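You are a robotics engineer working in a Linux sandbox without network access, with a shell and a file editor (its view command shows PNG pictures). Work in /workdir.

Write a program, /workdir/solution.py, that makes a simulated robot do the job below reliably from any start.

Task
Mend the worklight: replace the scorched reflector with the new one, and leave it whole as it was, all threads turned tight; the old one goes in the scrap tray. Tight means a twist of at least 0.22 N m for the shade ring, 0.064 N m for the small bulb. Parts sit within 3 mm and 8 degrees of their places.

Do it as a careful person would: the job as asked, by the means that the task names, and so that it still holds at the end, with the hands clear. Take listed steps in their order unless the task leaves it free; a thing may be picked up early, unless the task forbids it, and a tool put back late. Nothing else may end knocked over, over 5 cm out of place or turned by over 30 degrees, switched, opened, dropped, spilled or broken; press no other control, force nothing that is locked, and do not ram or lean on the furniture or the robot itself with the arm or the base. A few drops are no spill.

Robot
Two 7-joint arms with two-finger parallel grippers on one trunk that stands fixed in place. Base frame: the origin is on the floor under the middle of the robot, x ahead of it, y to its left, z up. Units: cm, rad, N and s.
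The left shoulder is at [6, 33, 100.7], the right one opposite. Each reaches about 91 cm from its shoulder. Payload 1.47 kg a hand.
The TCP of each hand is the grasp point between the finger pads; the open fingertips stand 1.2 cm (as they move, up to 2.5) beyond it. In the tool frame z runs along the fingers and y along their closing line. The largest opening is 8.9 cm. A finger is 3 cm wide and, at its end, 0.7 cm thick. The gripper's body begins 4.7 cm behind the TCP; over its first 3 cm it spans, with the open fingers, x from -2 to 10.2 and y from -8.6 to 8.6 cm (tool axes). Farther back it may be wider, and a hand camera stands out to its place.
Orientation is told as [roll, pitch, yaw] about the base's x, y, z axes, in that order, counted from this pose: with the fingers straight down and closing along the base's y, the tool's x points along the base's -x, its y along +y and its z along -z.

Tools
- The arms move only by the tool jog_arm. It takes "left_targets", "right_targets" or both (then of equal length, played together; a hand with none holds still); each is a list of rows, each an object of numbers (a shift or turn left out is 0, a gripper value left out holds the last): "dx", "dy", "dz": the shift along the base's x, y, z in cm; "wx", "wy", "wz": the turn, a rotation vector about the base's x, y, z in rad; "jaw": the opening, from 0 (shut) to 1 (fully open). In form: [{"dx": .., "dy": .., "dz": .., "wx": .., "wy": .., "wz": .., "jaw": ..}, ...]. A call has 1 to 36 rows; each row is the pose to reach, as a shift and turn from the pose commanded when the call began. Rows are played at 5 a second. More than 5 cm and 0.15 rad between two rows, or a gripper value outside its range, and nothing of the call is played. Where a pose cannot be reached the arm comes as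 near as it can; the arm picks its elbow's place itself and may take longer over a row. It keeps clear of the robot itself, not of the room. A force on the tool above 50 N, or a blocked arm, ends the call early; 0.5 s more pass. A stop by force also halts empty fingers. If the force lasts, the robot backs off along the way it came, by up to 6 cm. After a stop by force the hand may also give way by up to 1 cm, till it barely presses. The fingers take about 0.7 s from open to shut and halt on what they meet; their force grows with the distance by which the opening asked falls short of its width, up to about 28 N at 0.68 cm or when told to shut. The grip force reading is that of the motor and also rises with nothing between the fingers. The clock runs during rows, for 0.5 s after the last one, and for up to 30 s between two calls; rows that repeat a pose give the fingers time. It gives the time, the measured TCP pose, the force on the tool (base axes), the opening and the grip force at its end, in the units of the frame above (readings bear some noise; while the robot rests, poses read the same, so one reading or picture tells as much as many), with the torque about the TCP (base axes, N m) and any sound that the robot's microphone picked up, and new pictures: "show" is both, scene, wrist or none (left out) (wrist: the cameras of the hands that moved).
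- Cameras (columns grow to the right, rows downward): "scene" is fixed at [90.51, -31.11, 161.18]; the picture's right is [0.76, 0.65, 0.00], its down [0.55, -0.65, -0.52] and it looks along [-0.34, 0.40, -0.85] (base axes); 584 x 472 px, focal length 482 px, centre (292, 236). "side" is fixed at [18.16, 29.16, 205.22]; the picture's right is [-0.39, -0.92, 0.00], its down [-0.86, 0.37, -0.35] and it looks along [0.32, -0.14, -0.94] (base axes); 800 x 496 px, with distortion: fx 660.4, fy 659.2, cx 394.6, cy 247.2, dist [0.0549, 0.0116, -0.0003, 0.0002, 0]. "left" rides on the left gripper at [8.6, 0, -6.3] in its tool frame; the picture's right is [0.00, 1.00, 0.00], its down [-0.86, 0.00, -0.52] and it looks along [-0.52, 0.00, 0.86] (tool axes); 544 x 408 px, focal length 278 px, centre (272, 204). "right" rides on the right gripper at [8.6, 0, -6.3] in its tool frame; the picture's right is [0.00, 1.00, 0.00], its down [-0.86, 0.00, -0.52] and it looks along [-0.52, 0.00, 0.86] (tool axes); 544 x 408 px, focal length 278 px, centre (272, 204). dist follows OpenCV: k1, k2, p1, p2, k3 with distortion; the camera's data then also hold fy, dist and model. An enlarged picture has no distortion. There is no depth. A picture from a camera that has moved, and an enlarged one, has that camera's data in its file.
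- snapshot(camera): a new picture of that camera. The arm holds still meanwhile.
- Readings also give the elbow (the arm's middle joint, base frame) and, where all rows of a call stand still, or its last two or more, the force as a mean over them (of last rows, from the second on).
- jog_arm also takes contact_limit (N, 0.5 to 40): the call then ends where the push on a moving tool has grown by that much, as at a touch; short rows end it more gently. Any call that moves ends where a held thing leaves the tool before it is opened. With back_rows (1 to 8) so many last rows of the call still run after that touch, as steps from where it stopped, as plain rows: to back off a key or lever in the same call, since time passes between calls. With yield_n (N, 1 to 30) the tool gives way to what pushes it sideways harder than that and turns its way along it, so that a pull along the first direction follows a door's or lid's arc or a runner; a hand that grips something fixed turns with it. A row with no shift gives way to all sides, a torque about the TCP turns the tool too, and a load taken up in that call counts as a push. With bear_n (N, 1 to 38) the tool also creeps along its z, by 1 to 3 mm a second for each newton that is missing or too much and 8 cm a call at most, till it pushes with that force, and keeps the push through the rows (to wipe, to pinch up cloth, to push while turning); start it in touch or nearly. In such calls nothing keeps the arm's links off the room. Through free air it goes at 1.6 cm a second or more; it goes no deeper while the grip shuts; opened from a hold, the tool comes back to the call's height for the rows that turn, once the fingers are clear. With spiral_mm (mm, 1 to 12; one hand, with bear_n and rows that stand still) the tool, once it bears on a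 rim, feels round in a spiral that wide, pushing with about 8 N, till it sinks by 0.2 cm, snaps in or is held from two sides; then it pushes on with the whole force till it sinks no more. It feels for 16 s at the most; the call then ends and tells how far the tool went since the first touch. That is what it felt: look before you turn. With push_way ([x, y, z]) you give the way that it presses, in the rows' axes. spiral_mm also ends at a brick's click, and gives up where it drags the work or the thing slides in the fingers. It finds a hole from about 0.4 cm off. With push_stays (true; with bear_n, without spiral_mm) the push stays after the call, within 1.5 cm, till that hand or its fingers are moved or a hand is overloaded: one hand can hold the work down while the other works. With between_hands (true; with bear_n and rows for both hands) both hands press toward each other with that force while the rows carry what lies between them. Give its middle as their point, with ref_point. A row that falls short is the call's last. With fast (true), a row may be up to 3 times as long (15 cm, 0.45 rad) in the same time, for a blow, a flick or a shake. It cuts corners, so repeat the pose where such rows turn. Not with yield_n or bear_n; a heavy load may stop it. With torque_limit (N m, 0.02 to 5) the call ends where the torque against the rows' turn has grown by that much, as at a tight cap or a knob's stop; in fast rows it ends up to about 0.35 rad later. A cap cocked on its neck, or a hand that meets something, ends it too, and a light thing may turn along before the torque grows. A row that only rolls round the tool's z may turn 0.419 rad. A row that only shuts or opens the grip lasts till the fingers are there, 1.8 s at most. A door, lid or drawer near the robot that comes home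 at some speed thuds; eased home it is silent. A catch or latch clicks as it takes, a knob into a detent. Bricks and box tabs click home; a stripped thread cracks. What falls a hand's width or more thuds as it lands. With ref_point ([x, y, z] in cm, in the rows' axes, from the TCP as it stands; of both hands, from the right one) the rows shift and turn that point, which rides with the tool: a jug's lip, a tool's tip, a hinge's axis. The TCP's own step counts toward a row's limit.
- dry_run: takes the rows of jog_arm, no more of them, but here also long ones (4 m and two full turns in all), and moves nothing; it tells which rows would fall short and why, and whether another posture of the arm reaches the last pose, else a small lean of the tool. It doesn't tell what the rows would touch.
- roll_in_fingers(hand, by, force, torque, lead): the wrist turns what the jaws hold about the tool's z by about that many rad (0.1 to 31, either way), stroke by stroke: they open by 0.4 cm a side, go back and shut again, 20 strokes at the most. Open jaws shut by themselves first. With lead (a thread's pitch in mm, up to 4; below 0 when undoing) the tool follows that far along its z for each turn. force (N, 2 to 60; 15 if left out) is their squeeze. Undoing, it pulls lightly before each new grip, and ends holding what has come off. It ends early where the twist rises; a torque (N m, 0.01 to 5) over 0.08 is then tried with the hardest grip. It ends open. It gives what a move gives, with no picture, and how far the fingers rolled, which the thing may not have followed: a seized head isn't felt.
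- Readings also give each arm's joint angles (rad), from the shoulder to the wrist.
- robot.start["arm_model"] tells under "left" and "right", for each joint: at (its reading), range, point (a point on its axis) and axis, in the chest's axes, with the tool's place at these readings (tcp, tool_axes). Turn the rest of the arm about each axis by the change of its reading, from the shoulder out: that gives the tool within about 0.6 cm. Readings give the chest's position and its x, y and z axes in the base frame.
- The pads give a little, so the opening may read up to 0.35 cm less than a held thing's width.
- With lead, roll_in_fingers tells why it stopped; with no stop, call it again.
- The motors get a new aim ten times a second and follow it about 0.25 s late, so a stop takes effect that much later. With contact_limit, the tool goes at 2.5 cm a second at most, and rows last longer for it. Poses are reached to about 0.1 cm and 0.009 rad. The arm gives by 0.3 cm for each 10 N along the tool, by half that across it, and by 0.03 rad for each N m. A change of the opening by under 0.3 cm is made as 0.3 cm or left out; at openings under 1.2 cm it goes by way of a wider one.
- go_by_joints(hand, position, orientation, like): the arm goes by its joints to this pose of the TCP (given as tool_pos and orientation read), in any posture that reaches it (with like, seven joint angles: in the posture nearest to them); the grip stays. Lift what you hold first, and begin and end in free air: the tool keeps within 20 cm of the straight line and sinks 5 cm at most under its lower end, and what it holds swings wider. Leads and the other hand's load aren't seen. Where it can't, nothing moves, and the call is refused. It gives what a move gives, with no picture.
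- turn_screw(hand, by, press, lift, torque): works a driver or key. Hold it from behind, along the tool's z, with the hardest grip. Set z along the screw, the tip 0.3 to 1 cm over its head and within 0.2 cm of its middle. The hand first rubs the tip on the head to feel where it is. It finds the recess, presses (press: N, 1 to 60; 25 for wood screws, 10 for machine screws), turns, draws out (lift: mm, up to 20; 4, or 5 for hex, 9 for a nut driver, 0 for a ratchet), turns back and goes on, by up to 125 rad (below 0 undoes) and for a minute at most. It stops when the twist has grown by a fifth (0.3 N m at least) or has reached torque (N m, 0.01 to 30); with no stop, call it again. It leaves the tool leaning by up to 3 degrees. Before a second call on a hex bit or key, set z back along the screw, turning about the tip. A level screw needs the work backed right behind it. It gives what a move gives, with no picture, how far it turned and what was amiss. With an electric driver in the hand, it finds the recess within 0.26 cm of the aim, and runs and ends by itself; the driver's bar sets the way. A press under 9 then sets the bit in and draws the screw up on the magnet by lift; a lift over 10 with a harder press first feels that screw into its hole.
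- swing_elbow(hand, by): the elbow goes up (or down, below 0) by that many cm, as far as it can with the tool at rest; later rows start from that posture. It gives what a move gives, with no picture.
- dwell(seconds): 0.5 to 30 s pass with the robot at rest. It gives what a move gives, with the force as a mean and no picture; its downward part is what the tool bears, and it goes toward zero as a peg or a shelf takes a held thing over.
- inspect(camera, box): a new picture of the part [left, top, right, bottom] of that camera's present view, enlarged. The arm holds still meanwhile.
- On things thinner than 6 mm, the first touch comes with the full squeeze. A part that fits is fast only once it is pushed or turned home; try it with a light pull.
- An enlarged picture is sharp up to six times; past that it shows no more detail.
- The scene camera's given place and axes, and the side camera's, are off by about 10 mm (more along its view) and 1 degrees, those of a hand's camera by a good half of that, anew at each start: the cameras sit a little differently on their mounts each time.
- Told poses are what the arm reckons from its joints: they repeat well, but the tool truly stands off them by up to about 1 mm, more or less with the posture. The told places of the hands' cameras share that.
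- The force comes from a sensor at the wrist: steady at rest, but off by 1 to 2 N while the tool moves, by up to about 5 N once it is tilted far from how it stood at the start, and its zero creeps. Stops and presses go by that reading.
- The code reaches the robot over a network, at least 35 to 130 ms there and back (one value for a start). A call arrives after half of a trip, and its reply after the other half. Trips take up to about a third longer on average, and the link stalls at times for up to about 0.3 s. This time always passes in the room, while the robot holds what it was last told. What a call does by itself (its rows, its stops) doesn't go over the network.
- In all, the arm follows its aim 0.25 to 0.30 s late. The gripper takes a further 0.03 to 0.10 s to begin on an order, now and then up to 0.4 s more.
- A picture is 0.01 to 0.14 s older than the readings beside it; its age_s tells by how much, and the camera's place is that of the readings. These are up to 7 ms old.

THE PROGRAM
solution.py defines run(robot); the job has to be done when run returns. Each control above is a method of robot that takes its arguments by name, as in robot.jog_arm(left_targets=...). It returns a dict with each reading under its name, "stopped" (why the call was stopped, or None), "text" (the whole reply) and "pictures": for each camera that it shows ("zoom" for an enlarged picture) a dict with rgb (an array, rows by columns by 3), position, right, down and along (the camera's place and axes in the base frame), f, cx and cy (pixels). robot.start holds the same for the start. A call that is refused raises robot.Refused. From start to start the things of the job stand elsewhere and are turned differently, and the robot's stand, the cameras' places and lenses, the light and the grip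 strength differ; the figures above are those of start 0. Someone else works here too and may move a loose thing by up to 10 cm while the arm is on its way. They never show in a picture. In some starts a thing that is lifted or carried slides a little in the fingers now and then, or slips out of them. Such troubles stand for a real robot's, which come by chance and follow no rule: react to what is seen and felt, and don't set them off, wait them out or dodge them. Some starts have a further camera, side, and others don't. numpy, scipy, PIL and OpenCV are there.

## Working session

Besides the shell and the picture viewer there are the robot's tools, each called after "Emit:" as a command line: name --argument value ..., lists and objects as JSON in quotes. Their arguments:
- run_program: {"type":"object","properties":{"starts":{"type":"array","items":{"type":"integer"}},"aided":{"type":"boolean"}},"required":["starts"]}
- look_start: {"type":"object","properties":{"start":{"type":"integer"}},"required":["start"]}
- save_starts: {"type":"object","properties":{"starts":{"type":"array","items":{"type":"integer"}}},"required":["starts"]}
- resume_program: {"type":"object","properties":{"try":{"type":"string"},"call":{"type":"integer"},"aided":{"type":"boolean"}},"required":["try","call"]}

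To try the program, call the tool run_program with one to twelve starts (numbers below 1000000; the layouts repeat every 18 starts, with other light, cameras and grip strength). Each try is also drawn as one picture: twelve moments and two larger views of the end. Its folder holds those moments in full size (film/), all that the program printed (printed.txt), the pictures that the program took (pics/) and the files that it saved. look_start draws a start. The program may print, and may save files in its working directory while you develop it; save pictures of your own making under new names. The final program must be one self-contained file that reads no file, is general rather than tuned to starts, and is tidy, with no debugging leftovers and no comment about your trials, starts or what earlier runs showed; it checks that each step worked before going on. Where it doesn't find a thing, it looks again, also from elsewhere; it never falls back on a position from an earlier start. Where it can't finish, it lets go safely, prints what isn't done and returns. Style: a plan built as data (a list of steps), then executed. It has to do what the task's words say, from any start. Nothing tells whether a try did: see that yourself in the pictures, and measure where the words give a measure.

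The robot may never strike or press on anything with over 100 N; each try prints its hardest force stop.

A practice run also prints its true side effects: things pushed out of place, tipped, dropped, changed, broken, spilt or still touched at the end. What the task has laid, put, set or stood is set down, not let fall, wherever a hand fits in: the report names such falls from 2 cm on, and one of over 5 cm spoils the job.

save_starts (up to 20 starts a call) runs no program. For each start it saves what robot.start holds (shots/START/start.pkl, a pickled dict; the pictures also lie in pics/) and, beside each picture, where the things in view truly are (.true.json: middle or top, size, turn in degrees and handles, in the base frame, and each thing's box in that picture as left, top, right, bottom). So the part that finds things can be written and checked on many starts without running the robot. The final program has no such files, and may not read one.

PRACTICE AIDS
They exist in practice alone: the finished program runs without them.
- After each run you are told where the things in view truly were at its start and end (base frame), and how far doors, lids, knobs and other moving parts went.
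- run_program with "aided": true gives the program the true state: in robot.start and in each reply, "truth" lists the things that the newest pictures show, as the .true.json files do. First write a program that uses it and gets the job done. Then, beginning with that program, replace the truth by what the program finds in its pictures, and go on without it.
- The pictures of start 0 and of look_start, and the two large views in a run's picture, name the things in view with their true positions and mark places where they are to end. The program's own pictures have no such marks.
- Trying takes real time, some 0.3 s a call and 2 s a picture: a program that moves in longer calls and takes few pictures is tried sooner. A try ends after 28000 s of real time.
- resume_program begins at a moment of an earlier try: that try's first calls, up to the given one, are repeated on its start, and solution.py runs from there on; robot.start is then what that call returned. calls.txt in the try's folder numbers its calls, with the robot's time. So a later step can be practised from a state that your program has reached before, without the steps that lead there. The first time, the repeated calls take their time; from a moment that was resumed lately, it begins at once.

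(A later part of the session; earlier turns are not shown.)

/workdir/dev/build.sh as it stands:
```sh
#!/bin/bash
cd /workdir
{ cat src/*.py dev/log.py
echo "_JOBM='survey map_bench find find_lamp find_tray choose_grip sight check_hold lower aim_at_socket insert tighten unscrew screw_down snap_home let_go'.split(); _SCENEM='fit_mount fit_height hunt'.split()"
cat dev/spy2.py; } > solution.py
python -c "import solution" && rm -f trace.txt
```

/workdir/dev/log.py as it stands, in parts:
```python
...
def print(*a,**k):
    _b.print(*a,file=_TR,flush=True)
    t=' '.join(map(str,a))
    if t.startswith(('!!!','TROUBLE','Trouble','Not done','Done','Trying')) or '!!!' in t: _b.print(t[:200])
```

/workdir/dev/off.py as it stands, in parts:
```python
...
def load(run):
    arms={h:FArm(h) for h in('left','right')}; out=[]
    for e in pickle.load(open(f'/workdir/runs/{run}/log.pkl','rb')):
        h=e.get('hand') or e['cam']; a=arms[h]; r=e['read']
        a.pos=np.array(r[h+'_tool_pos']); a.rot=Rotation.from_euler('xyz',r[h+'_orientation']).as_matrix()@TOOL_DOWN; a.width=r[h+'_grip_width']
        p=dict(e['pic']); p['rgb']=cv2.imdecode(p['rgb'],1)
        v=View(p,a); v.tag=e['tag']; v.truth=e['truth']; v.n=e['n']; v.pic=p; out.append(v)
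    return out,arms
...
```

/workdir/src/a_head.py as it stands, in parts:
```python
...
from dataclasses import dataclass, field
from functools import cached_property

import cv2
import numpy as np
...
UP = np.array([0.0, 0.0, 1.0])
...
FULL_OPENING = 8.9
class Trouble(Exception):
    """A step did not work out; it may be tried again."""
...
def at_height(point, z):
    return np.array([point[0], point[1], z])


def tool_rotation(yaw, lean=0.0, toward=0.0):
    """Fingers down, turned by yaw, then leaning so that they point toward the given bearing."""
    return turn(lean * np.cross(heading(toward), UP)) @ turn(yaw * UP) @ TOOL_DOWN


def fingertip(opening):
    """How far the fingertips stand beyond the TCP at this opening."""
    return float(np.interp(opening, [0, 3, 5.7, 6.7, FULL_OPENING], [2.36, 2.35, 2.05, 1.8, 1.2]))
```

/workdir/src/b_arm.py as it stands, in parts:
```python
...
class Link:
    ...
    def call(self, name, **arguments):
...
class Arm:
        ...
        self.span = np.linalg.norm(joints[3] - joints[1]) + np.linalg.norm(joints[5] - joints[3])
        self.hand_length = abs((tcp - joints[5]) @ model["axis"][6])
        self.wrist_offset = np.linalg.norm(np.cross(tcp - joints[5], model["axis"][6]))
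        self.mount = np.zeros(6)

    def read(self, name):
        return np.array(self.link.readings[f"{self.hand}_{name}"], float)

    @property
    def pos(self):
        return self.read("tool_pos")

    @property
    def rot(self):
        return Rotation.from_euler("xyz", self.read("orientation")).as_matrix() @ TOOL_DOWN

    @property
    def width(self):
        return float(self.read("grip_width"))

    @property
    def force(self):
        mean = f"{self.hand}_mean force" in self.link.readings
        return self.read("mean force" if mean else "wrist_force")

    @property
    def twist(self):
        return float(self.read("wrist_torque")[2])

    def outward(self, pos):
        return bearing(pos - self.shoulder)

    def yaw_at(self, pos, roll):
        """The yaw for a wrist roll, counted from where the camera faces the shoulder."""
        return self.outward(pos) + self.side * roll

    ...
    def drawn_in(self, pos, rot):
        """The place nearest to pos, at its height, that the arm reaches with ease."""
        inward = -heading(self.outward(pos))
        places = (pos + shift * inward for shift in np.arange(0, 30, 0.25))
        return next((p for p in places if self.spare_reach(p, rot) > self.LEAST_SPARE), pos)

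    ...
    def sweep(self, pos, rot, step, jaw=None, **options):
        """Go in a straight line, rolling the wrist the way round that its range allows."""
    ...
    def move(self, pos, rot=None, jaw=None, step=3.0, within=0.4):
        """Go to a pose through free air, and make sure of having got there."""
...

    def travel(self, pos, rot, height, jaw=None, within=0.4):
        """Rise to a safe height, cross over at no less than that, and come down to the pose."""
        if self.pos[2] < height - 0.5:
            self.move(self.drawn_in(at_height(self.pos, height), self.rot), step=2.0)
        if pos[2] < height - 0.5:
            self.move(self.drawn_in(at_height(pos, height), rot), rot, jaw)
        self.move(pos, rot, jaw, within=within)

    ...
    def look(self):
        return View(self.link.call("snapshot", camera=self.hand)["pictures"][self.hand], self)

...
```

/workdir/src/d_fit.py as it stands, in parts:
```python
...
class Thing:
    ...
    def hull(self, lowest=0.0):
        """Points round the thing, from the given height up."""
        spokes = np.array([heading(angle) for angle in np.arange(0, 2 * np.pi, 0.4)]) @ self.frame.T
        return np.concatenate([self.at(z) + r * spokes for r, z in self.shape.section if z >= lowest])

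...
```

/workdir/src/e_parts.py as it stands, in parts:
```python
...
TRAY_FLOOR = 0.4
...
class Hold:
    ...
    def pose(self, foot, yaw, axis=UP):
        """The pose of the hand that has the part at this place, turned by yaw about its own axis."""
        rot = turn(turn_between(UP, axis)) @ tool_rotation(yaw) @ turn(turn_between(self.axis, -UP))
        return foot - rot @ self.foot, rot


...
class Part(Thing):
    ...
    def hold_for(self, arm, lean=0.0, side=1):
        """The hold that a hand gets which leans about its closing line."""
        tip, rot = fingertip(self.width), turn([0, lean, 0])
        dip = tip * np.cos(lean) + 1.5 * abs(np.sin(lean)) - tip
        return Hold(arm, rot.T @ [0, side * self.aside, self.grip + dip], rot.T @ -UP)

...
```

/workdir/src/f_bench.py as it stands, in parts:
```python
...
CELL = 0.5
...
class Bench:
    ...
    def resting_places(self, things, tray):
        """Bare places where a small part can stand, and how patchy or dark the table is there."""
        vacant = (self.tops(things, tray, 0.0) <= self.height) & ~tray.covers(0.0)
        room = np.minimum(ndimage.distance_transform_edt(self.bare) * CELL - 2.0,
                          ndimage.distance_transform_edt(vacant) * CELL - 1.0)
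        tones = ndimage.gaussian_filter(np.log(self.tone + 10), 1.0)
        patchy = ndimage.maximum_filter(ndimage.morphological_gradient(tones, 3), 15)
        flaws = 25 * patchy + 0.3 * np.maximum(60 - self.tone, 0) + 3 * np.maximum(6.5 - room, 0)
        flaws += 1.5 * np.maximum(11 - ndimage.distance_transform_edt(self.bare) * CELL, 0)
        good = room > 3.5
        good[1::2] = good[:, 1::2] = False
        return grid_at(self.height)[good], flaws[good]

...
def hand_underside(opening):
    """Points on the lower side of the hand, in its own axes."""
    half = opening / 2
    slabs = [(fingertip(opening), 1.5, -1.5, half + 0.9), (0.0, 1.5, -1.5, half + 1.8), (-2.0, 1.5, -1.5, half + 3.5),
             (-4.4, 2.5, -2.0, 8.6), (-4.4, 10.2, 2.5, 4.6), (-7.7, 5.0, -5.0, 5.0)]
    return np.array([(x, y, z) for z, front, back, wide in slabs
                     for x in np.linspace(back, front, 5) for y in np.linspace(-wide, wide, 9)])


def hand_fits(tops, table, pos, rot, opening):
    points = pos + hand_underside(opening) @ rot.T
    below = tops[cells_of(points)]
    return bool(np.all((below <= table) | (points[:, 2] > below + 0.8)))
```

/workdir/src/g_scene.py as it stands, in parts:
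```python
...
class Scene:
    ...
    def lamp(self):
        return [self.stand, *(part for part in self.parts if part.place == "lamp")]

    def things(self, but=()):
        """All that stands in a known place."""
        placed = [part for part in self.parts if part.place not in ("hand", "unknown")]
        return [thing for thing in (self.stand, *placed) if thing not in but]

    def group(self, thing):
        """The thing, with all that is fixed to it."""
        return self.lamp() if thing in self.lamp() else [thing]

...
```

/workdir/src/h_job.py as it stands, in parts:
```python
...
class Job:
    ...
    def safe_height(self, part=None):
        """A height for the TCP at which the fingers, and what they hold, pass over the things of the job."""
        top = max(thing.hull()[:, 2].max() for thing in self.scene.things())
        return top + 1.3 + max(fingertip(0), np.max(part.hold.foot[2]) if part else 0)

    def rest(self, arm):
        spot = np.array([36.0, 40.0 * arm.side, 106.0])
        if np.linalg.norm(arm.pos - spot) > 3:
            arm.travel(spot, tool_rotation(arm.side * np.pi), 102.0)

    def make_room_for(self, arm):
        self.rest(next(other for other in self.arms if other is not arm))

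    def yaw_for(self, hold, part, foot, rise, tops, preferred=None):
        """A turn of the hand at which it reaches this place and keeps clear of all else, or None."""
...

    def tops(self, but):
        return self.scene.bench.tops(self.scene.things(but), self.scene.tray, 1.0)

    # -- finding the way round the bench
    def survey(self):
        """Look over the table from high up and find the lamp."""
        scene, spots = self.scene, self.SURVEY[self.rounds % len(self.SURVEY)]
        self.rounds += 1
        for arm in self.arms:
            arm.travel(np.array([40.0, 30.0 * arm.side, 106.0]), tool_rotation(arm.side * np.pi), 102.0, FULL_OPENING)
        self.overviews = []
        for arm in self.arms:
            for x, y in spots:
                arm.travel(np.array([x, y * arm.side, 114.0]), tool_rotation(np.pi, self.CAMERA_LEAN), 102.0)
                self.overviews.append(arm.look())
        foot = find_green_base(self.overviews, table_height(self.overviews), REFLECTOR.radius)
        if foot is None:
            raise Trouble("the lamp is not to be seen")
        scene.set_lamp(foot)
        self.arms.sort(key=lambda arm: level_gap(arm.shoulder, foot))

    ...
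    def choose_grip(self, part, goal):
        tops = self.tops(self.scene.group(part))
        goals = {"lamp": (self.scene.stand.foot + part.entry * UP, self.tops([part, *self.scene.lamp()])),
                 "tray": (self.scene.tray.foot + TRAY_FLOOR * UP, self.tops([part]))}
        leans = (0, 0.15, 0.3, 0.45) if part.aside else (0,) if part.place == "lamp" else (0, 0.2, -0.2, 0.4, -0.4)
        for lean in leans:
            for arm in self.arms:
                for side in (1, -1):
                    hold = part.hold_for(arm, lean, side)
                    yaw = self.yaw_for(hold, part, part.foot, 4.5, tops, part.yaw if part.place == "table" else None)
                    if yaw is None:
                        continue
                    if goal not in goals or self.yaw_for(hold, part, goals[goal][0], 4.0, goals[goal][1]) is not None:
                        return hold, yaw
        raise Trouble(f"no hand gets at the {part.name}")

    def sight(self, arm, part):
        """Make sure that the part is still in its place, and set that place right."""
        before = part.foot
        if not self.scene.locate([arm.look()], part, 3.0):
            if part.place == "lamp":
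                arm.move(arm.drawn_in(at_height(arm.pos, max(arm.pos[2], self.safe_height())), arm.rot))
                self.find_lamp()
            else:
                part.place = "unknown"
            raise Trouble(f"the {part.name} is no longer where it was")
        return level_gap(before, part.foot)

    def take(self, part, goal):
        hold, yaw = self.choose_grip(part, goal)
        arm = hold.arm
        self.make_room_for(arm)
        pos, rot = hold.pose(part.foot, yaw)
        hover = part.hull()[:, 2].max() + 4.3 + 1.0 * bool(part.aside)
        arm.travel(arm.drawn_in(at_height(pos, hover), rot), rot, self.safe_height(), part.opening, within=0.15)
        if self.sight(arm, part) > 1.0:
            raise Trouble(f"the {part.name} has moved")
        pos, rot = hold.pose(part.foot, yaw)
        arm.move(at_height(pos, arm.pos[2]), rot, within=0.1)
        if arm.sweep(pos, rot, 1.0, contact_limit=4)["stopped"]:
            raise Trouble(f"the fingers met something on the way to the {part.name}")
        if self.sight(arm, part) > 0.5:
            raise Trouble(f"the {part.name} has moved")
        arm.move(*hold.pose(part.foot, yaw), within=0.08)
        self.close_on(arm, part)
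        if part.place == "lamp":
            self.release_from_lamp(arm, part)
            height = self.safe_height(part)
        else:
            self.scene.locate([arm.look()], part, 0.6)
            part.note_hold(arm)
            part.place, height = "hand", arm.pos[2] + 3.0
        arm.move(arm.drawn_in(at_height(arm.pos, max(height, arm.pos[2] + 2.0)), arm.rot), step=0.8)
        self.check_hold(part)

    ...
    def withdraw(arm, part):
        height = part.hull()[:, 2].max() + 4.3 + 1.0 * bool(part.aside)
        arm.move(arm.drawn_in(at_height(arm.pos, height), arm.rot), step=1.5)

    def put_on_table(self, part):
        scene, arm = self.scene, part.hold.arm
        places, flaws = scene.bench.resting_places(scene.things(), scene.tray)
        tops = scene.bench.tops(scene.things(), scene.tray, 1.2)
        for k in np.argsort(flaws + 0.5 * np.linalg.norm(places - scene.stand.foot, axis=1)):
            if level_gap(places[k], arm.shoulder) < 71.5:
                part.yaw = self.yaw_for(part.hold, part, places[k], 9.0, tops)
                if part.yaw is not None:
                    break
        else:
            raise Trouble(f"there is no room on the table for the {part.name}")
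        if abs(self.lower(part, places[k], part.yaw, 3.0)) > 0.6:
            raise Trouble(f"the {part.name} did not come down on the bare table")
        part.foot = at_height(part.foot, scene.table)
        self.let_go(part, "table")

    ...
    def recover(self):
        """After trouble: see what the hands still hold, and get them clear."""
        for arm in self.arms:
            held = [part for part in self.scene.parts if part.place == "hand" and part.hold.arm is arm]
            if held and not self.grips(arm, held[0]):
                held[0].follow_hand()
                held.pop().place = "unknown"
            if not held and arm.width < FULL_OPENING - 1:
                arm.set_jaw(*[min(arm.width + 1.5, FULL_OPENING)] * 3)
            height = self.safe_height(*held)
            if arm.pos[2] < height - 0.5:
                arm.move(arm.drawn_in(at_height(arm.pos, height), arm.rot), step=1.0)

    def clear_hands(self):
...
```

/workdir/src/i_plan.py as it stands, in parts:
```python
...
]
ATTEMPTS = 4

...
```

View /workdir/v/a.png

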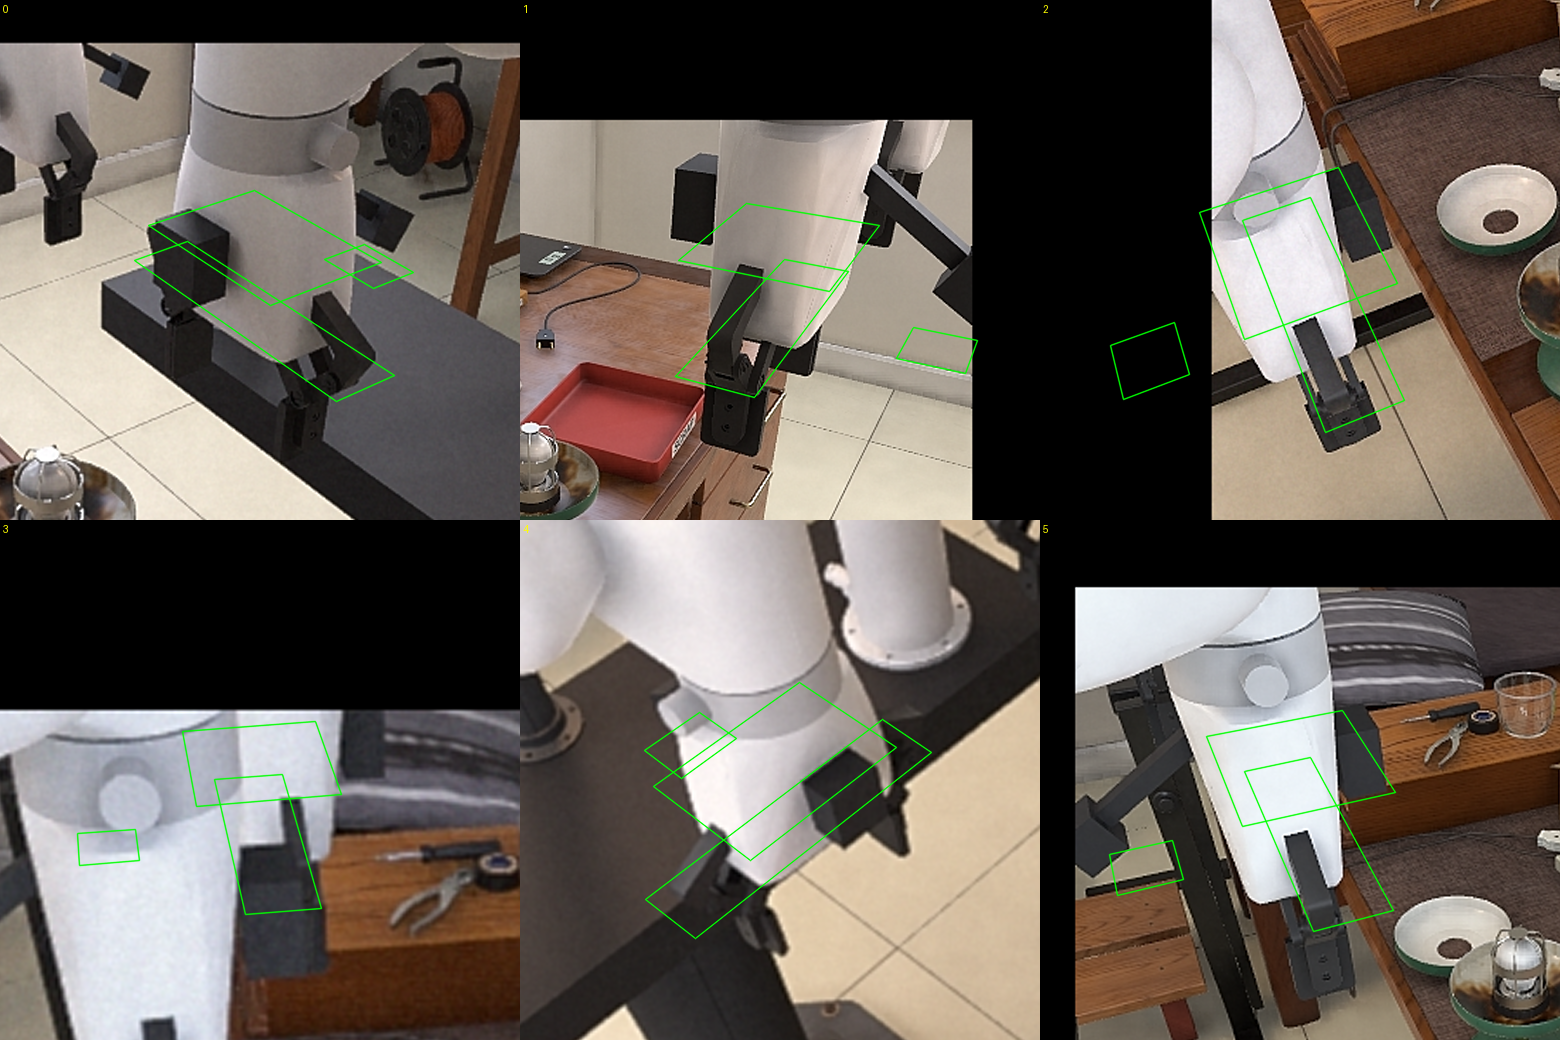

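```bash
cd /workdir; cat > dev/ed.py <<'E'
def ed(p,*pairs):
    p='/workdir/src/'+p; s=open(p).read()
    for a,b in zip(pairs[::2],pairs[1::2]):
        assert s.count(a)==1,(p,s.count(a),a[:60]); s=s.replace(a,b)
    open(p,'w').write(s)
E
python - <<'E'
exec(open('dev/ed.py').read())
ed('f_bench.py','''    slabs = [(fingertip(opening), 1.5, -1.5, half + 0.9), (0.0, 1.5, -1.5, half + 1.8), (-2.0, 1.5, -1.5, half + 3.5),
             (-4.4, 2.5, -2.0, 8.6), (-4.4, 10.2, 2.5, 4.6), (-7.7, 5.0, -5.0, 5.0)]
''','''    fingers = [(fingertip(opening), 1.5, -1.5, half + 0.8), (0.0, 1.5, -1.5, half + 1.5), (-1.8, 1.6, -1.6, half + 3.0),
               (-3.0, 1.6, -1.6, half + 4.2)]
    body = [(-4.7, 2.2, -2.2, 4.6), (-7.0, 3.2, -3.2, 5.4), (-10.0, 4.0, -4.0, 5.4), (-8.0, -2.0, -5.3, 2.2)]
    camera = [(-4.7, 10.2, 6.6, 1.8), (-7.0, 7.0, 2.0, 1.0)]
''','for z, front, back, wide in slabs','for z, front, back, wide in fingers + body + camera',
'''        room = np.minimum(ndimage.distance_transform_edt(self.bare) * CELL - 2.0,
                          ndimage.distance_transform_edt(vacant) * CELL - 1.0)
''','''        to_edge, to_things = (ndimage.distance_transform_edt(cells) * CELL for cells in (self.bare, vacant))
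        room = np.minimum(to_edge - 2.0, to_things - 1.0)
''','''        flaws += 1.5 * np.maximum(11 - ndimage.distance_transform_edt(self.bare) * CELL, 0)
''','''        flaws += 1.5 * np.maximum(11 - to_edge, 0) + 1.0 * np.maximum(12 - to_things, 0)
''',
'''    return bool(np.all((below <= table) | (points[:, 2] > below + 0.8)))''','''    return bool(np.all((below <= table) | (points[:, 2] > below + 0.5)))''')
ed('b_arm.py','''    def outward(self, pos):''','''    @property
    def twisted(self):
        """Whether the shoulder has wound round so far that it may soon come to its stop."""
        return abs(self.read("joint angles")[2]) > 1.5

    def untwist(self):
        """Take up the plain posture, with the elbow on top, where the hand is now."""
        like = [-self.side * self.outward(self.pos), 0.2, 0.0, 1.7, 0.0, 1.4, float(self.read("joint angles")[6])]
        self.link.call("go_by_joints", hand=self.hand, position=self.pos.tolist(),
                       orientation=self.read("orientation").tolist(), like=like)

    def outward(self, pos):''',
'''    def travel(self, pos, rot, height, jaw=None, within=0.4):
        """Rise to a safe height, cross over at no less than that, and come down to the pose."""
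        if self.pos[2] < height - 0.5:
            self.move(self.drawn_in(at_height(self.pos, height), self.rot), step=2.0)
''','''    def rise(self, height, step=2.0):
        """Go up to at least this height, giving way toward the shoulder where the arm is too short."""
        for _ in range(3):
            if self.pos[2] > height - 0.5:
                return
            stopped = self.sweep(self.drawn_in(at_height(self.pos, height), self.rot), self.rot, step)["stopped"]
            if stopped:
                raise Trouble(f"the {self.hand} arm was stopped: {stopped}")

    def travel(self, pos, rot, height, jaw=None, within=0.4):
        """Rise to a safe height, cross over at no less than that, and come down to the pose."""
        self.rise(height)
''')
ed('h_job.py','''        spot = np.array([36.0, 40.0 * arm.side, 106.0])
        if np.linalg.norm(arm.pos - spot) > 3:
            arm.travel(spot, tool_rotation(arm.side * np.pi), 102.0)

    def make_room_for(self, arm):
        self.rest(next(other for other in self.arms if other is not arm))
''','''        spot = np.array([56.0, 55.0 * arm.side, 101.0])
        if np.linalg.norm(arm.pos - spot) > 3:
            arm.travel(spot, tool_rotation(arm.yaw_at(spot, np.pi)), 98.0)
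        if arm.twisted:
            arm.untwist()

    def make_room_for(self, arm):
        for other in self.arms:
            if other is not arm or arm.twisted:
                self.rest(other)
''',
'''    def tops(self, but):
        return self.scene.bench.tops(self.scene.things(but), self.scene.tray, 1.0)
''','''    def tops(self, but, margin=1.0):
        return self.scene.bench.tops(self.scene.things(but), self.scene.tray, margin)
''',
'''        tops = self.tops(self.scene.group(part))
        goals = {"lamp": (self.scene.stand.foot + part.entry * UP, self.tops([part, *self.scene.lamp()])),
                 "tray": (self.scene.tray.foot + TRAY_FLOOR * UP, self.tops([part]))}
        leans = (0, 0.15, 0.3, 0.45) if part.aside else (0,) if part.place == "lamp" else (0, 0.2, -0.2, 0.4, -0.4)
        for lean in leans:
            for arm in self.arms:
                for side in (1, -1):
                    hold = part.hold_for(arm, lean, side)
                    yaw = self.yaw_for(hold, part, part.foot, 4.5, tops, part.yaw if part.place == "table" else None)
                    if yaw is None:
                        continue
                    if goal not in goals or self.yaw_for(hold, part, goals[goal][0], 4.0, goals[goal][1]) is not None:
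                        return hold, yaw
''','''        """A hold and a turn of the hand that get at the part and at its goal: upright if possible, with room to spare."""
        goals = {"lamp": (self.scene.stand.foot + part.entry * UP, self.tops([part, *self.scene.lamp()])),
                 "tray": (self.scene.tray.foot + TRAY_FLOOR * UP, self.tops([part]))}
        leans = (0, 0.15, 0.3, 0.45) if part.aside else (0,) if part.place == "lamp" else (0, 0.2, -0.2, 0.4, -0.4)
        for margin in (1.0, 0.4):
            tops = self.tops(self.scene.group(part), margin)
            for lean, arm, side in product(leans, self.arms, (1, -1) if part.aside else (1,)):
                hold = part.hold_for(arm, lean, side)
                yaw = self.yaw_for(hold, part, part.foot, 4.5, tops, part.yaw if part.place == "table" else None)
                if yaw is None:
                    continue
                if goal not in goals or self.yaw_for(hold, part, goals[goal][0], 4.0, goals[goal][1]) is not None:
                    return hold, yaw
''',
'''                arm.move(arm.drawn_in(at_height(arm.pos, max(arm.pos[2], self.safe_height())), arm.rot))
''','''                arm.rise(self.safe_height())
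''',
'''        arm.move(arm.drawn_in(at_height(arm.pos, max(height, arm.pos[2] + 2.0)), arm.rot), step=0.8)
''','''        arm.rise(max(height, arm.pos[2] + 2.0), step=0.8)
''',
'''        height = part.hull()[:, 2].max() + 4.3 + 1.0 * bool(part.aside)
        arm.move(arm.drawn_in(at_height(arm.pos, height), arm.rot), step=1.5)
''','''        arm.rise(part.hull()[:, 2].max() + 4.3 + 1.0 * bool(part.aside), step=1.5)
''',
'''            height = self.safe_height(*held)
            if arm.pos[2] < height - 0.5:
                arm.move(arm.drawn_in(at_height(arm.pos, height), arm.rot), step=1.0)
''','''            arm.rise(self.safe_height(*held), step=1.0)
            if arm.twisted:
                self.rest(arm)
''','flaws + 0.5 * np.linalg.norm','flaws + 0.35 * np.linalg.norm',
'''        for arm in self.arms:
            arm.travel(np.array([40.0, 30.0 * arm.side, 106.0]), tool_rotation(arm.side * np.pi), 102.0, FULL_OPENING)
''','''        for arm in self.arms:
            arm.travel(np.array([40.0, 36.0 * arm.side, 106.0]), tool_rotation(arm.side * np.pi), 102.0, FULL_OPENING)
''',
'''                self.overviews.append(arm.look())
''','''                self.overviews.append(arm.look())
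            self.rest(arm)
''')
ed('a_head.py','from functools import cached_property\n','from functools import cached_property\nfrom itertools import product\n')
ed('i_plan.py','ATTEMPTS = 4','ATTEMPTS = 7')
E
grep -n "def survey" -A18 src/h_job.py | head -30; python - <<'E'
import pickle,numpy as np
for k in range(18):
    s=pickle.load(open(f'/workdir/shots/{k}/start.pkl','rb')); print(k,s['left_tool_pos'],s['right_tool_pos'],np.round(s['left_joint angles'][:3],1),np.round(s['right_joint angles'][:3],1))
E
```

```text
48:    def survey(self):
49-        """Look over the table from high up and find the lamp."""
50-        scene, spots = self.scene, self.SURVEY[self.rounds % len(self.SURVEY)]
51-        self.rounds += 1
52-        for arm in self.arms:
53-            arm.travel(np.array([40.0, 36.0 * arm.side, 106.0]), tool_rotation(arm.side * np.pi), 102.0, FULL_OPENING)
54-        self.overviews = []
55-        for arm in self.arms:
56-            for x, y in spots:
57-                arm.travel(np.array([x, y * arm.side, 114.0]), tool_rotation(np.pi, self.CAMERA_LEAN), 102.0)
58-                self.overviews.append(arm.look())
59-            self.rest(arm)
60-        foot = find_green_base(self.overviews, table_height(self.overviews), REFLECTOR.radius)
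61-        if foot is None:
62-            raise Trouble("the lamp is not to be seen")
63-        scene.set_lamp(foot)
64-        self.arms.sort(key=lambda arm: level_gap(arm.shoulder, foot))
65-
66-    def circle_lamp(self, arm):
0 [39.88, 23.47, 105.26] [45.81, -6.46, 102.77] [ 1.4 -0.7 -0.8] [0.5 0.  0.1]
1 [41.23, 21.03, 107.3] [43.53, -15.71, 102.84] [ 0.7 -0.4 -0.3] [ 1.4 -0.4 -0.9]
2 [37.99, 26.41, 108.74] [37.49, -11.31, 107.08] [ 1.4 -0.9 -0.8] [ 1.  -0.3 -0.3]
3 [36.83, 27.98, 111.93] [43.82, -14.88, 104.9] [ 0.9 -0.7 -0.5] [ 1.5 -0.3 -0.9]
4 [47.72, 12.46, 104.43] [41.7, -20.13, 101.64] [ 0.4 -0.1  0.1] [ 1.4 -0.6 -0.9]
5 [40.42, 22.53, 108.59] [37.71, -10.65, 109.75] [ 1.4 -0.6 -0.8] [ 0.9 -0.3 -0.3]
6 [43.12, 16.82, 104.25] [35.35, -16.78, 111.17] [ 0.7 -0.3 -0.2] [ 1.1 -0.5 -0.4]
7 [42.71, 17.85, 107.49] [37.14, -12.46, 111.69] [ 0.7 -0.3 -0.2] [ 1.  -0.4 -0.3]
8 [39.72, 23.86, 110.39] [43.48, -15.81, 103.59] [ 0.6 -0.4 -0.3] [ 1.4 -0.4 -0.9]
9 [38.67, 6.13, 107.41] [39.27, -36.1, 109.27] [ 0.6 -0.2  0. ] [-1.1 -0.7  0.7]
10 [37.42, 11.59, 109.86] [38.35, -25.8, 108.56] [ 0.9 -0.3 -0.3] [ 1.3 -0.8 -0.7]
11 [43.19, 16.62, 103.66] [42.95, -17.15, 106.14] [ 0.7 -0.3 -0.2] [ 1.5 -0.4 -0.9]
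12 [41.57, 20.32, 105.08] [42.69, -17.93, 101.72] [ 0.7 -0.4 -0.3] [ 1.4 -0.5 -0.9]
13 [37.64, 10.82, 109.55] [55.32, -33.86, 101.84] [ 0.9 -0.3 -0.2] [ 1.8 -0.6 -1.5]
14 [40.97, 34.32, 107.04] [45.44, -8.71, 104.53] [ 1.4 -0.9 -0.9] [ 0.5 -0.1  0.1]
15 [45.96, 5.54, 98.96] [38.94, -24.97, 110.81] [0.4 0.  0.2] [ 1.3 -0.7 -0.7]
16 [34.05, 19.37, 111.6] [37.24, -12.24, 111.04] [ 1.1 -0.6 -0.4] [ 1.  -0.4 -0.3]
17 [37.12, 27.62, 109.41] [37.99, -9.52, 109.15] [ 1.1 -0.7 -0.6] [ 0.8 -0.3 -0.1]
```

```bash
cd /workdir; python - <<'E'
exec(open('dev/ed.py').read())
ed('h_job.py','''        for arm in self.arms:
            arm.travel(np.array([40.0, 36.0 * arm.side, 106.0]), tool_rotation(arm.side * np.pi), 102.0, FULL_OPENING)
        self.overviews = []
        for arm in self.arms:
            for x, y in spots:
                arm.travel(np.array([x, y * arm.side, 114.0]), tool_rotation(np.pi, self.CAMERA_LEAN), 102.0)
                self.overviews.append(arm.look())
            self.rest(arm)
''','''        self.overviews = []
        for arm in self.arms:
            self.make_room_for(arm)
            for x, y in spots:
                spot = np.array([x, y * arm.side, 114.0])
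                arm.travel(spot, tool_rotation(np.pi, self.CAMERA_LEAN), 102.0, FULL_OPENING)
                self.overviews.append(arm.look())
''')
E
dev/build.sh
```

```text
(no output)
```

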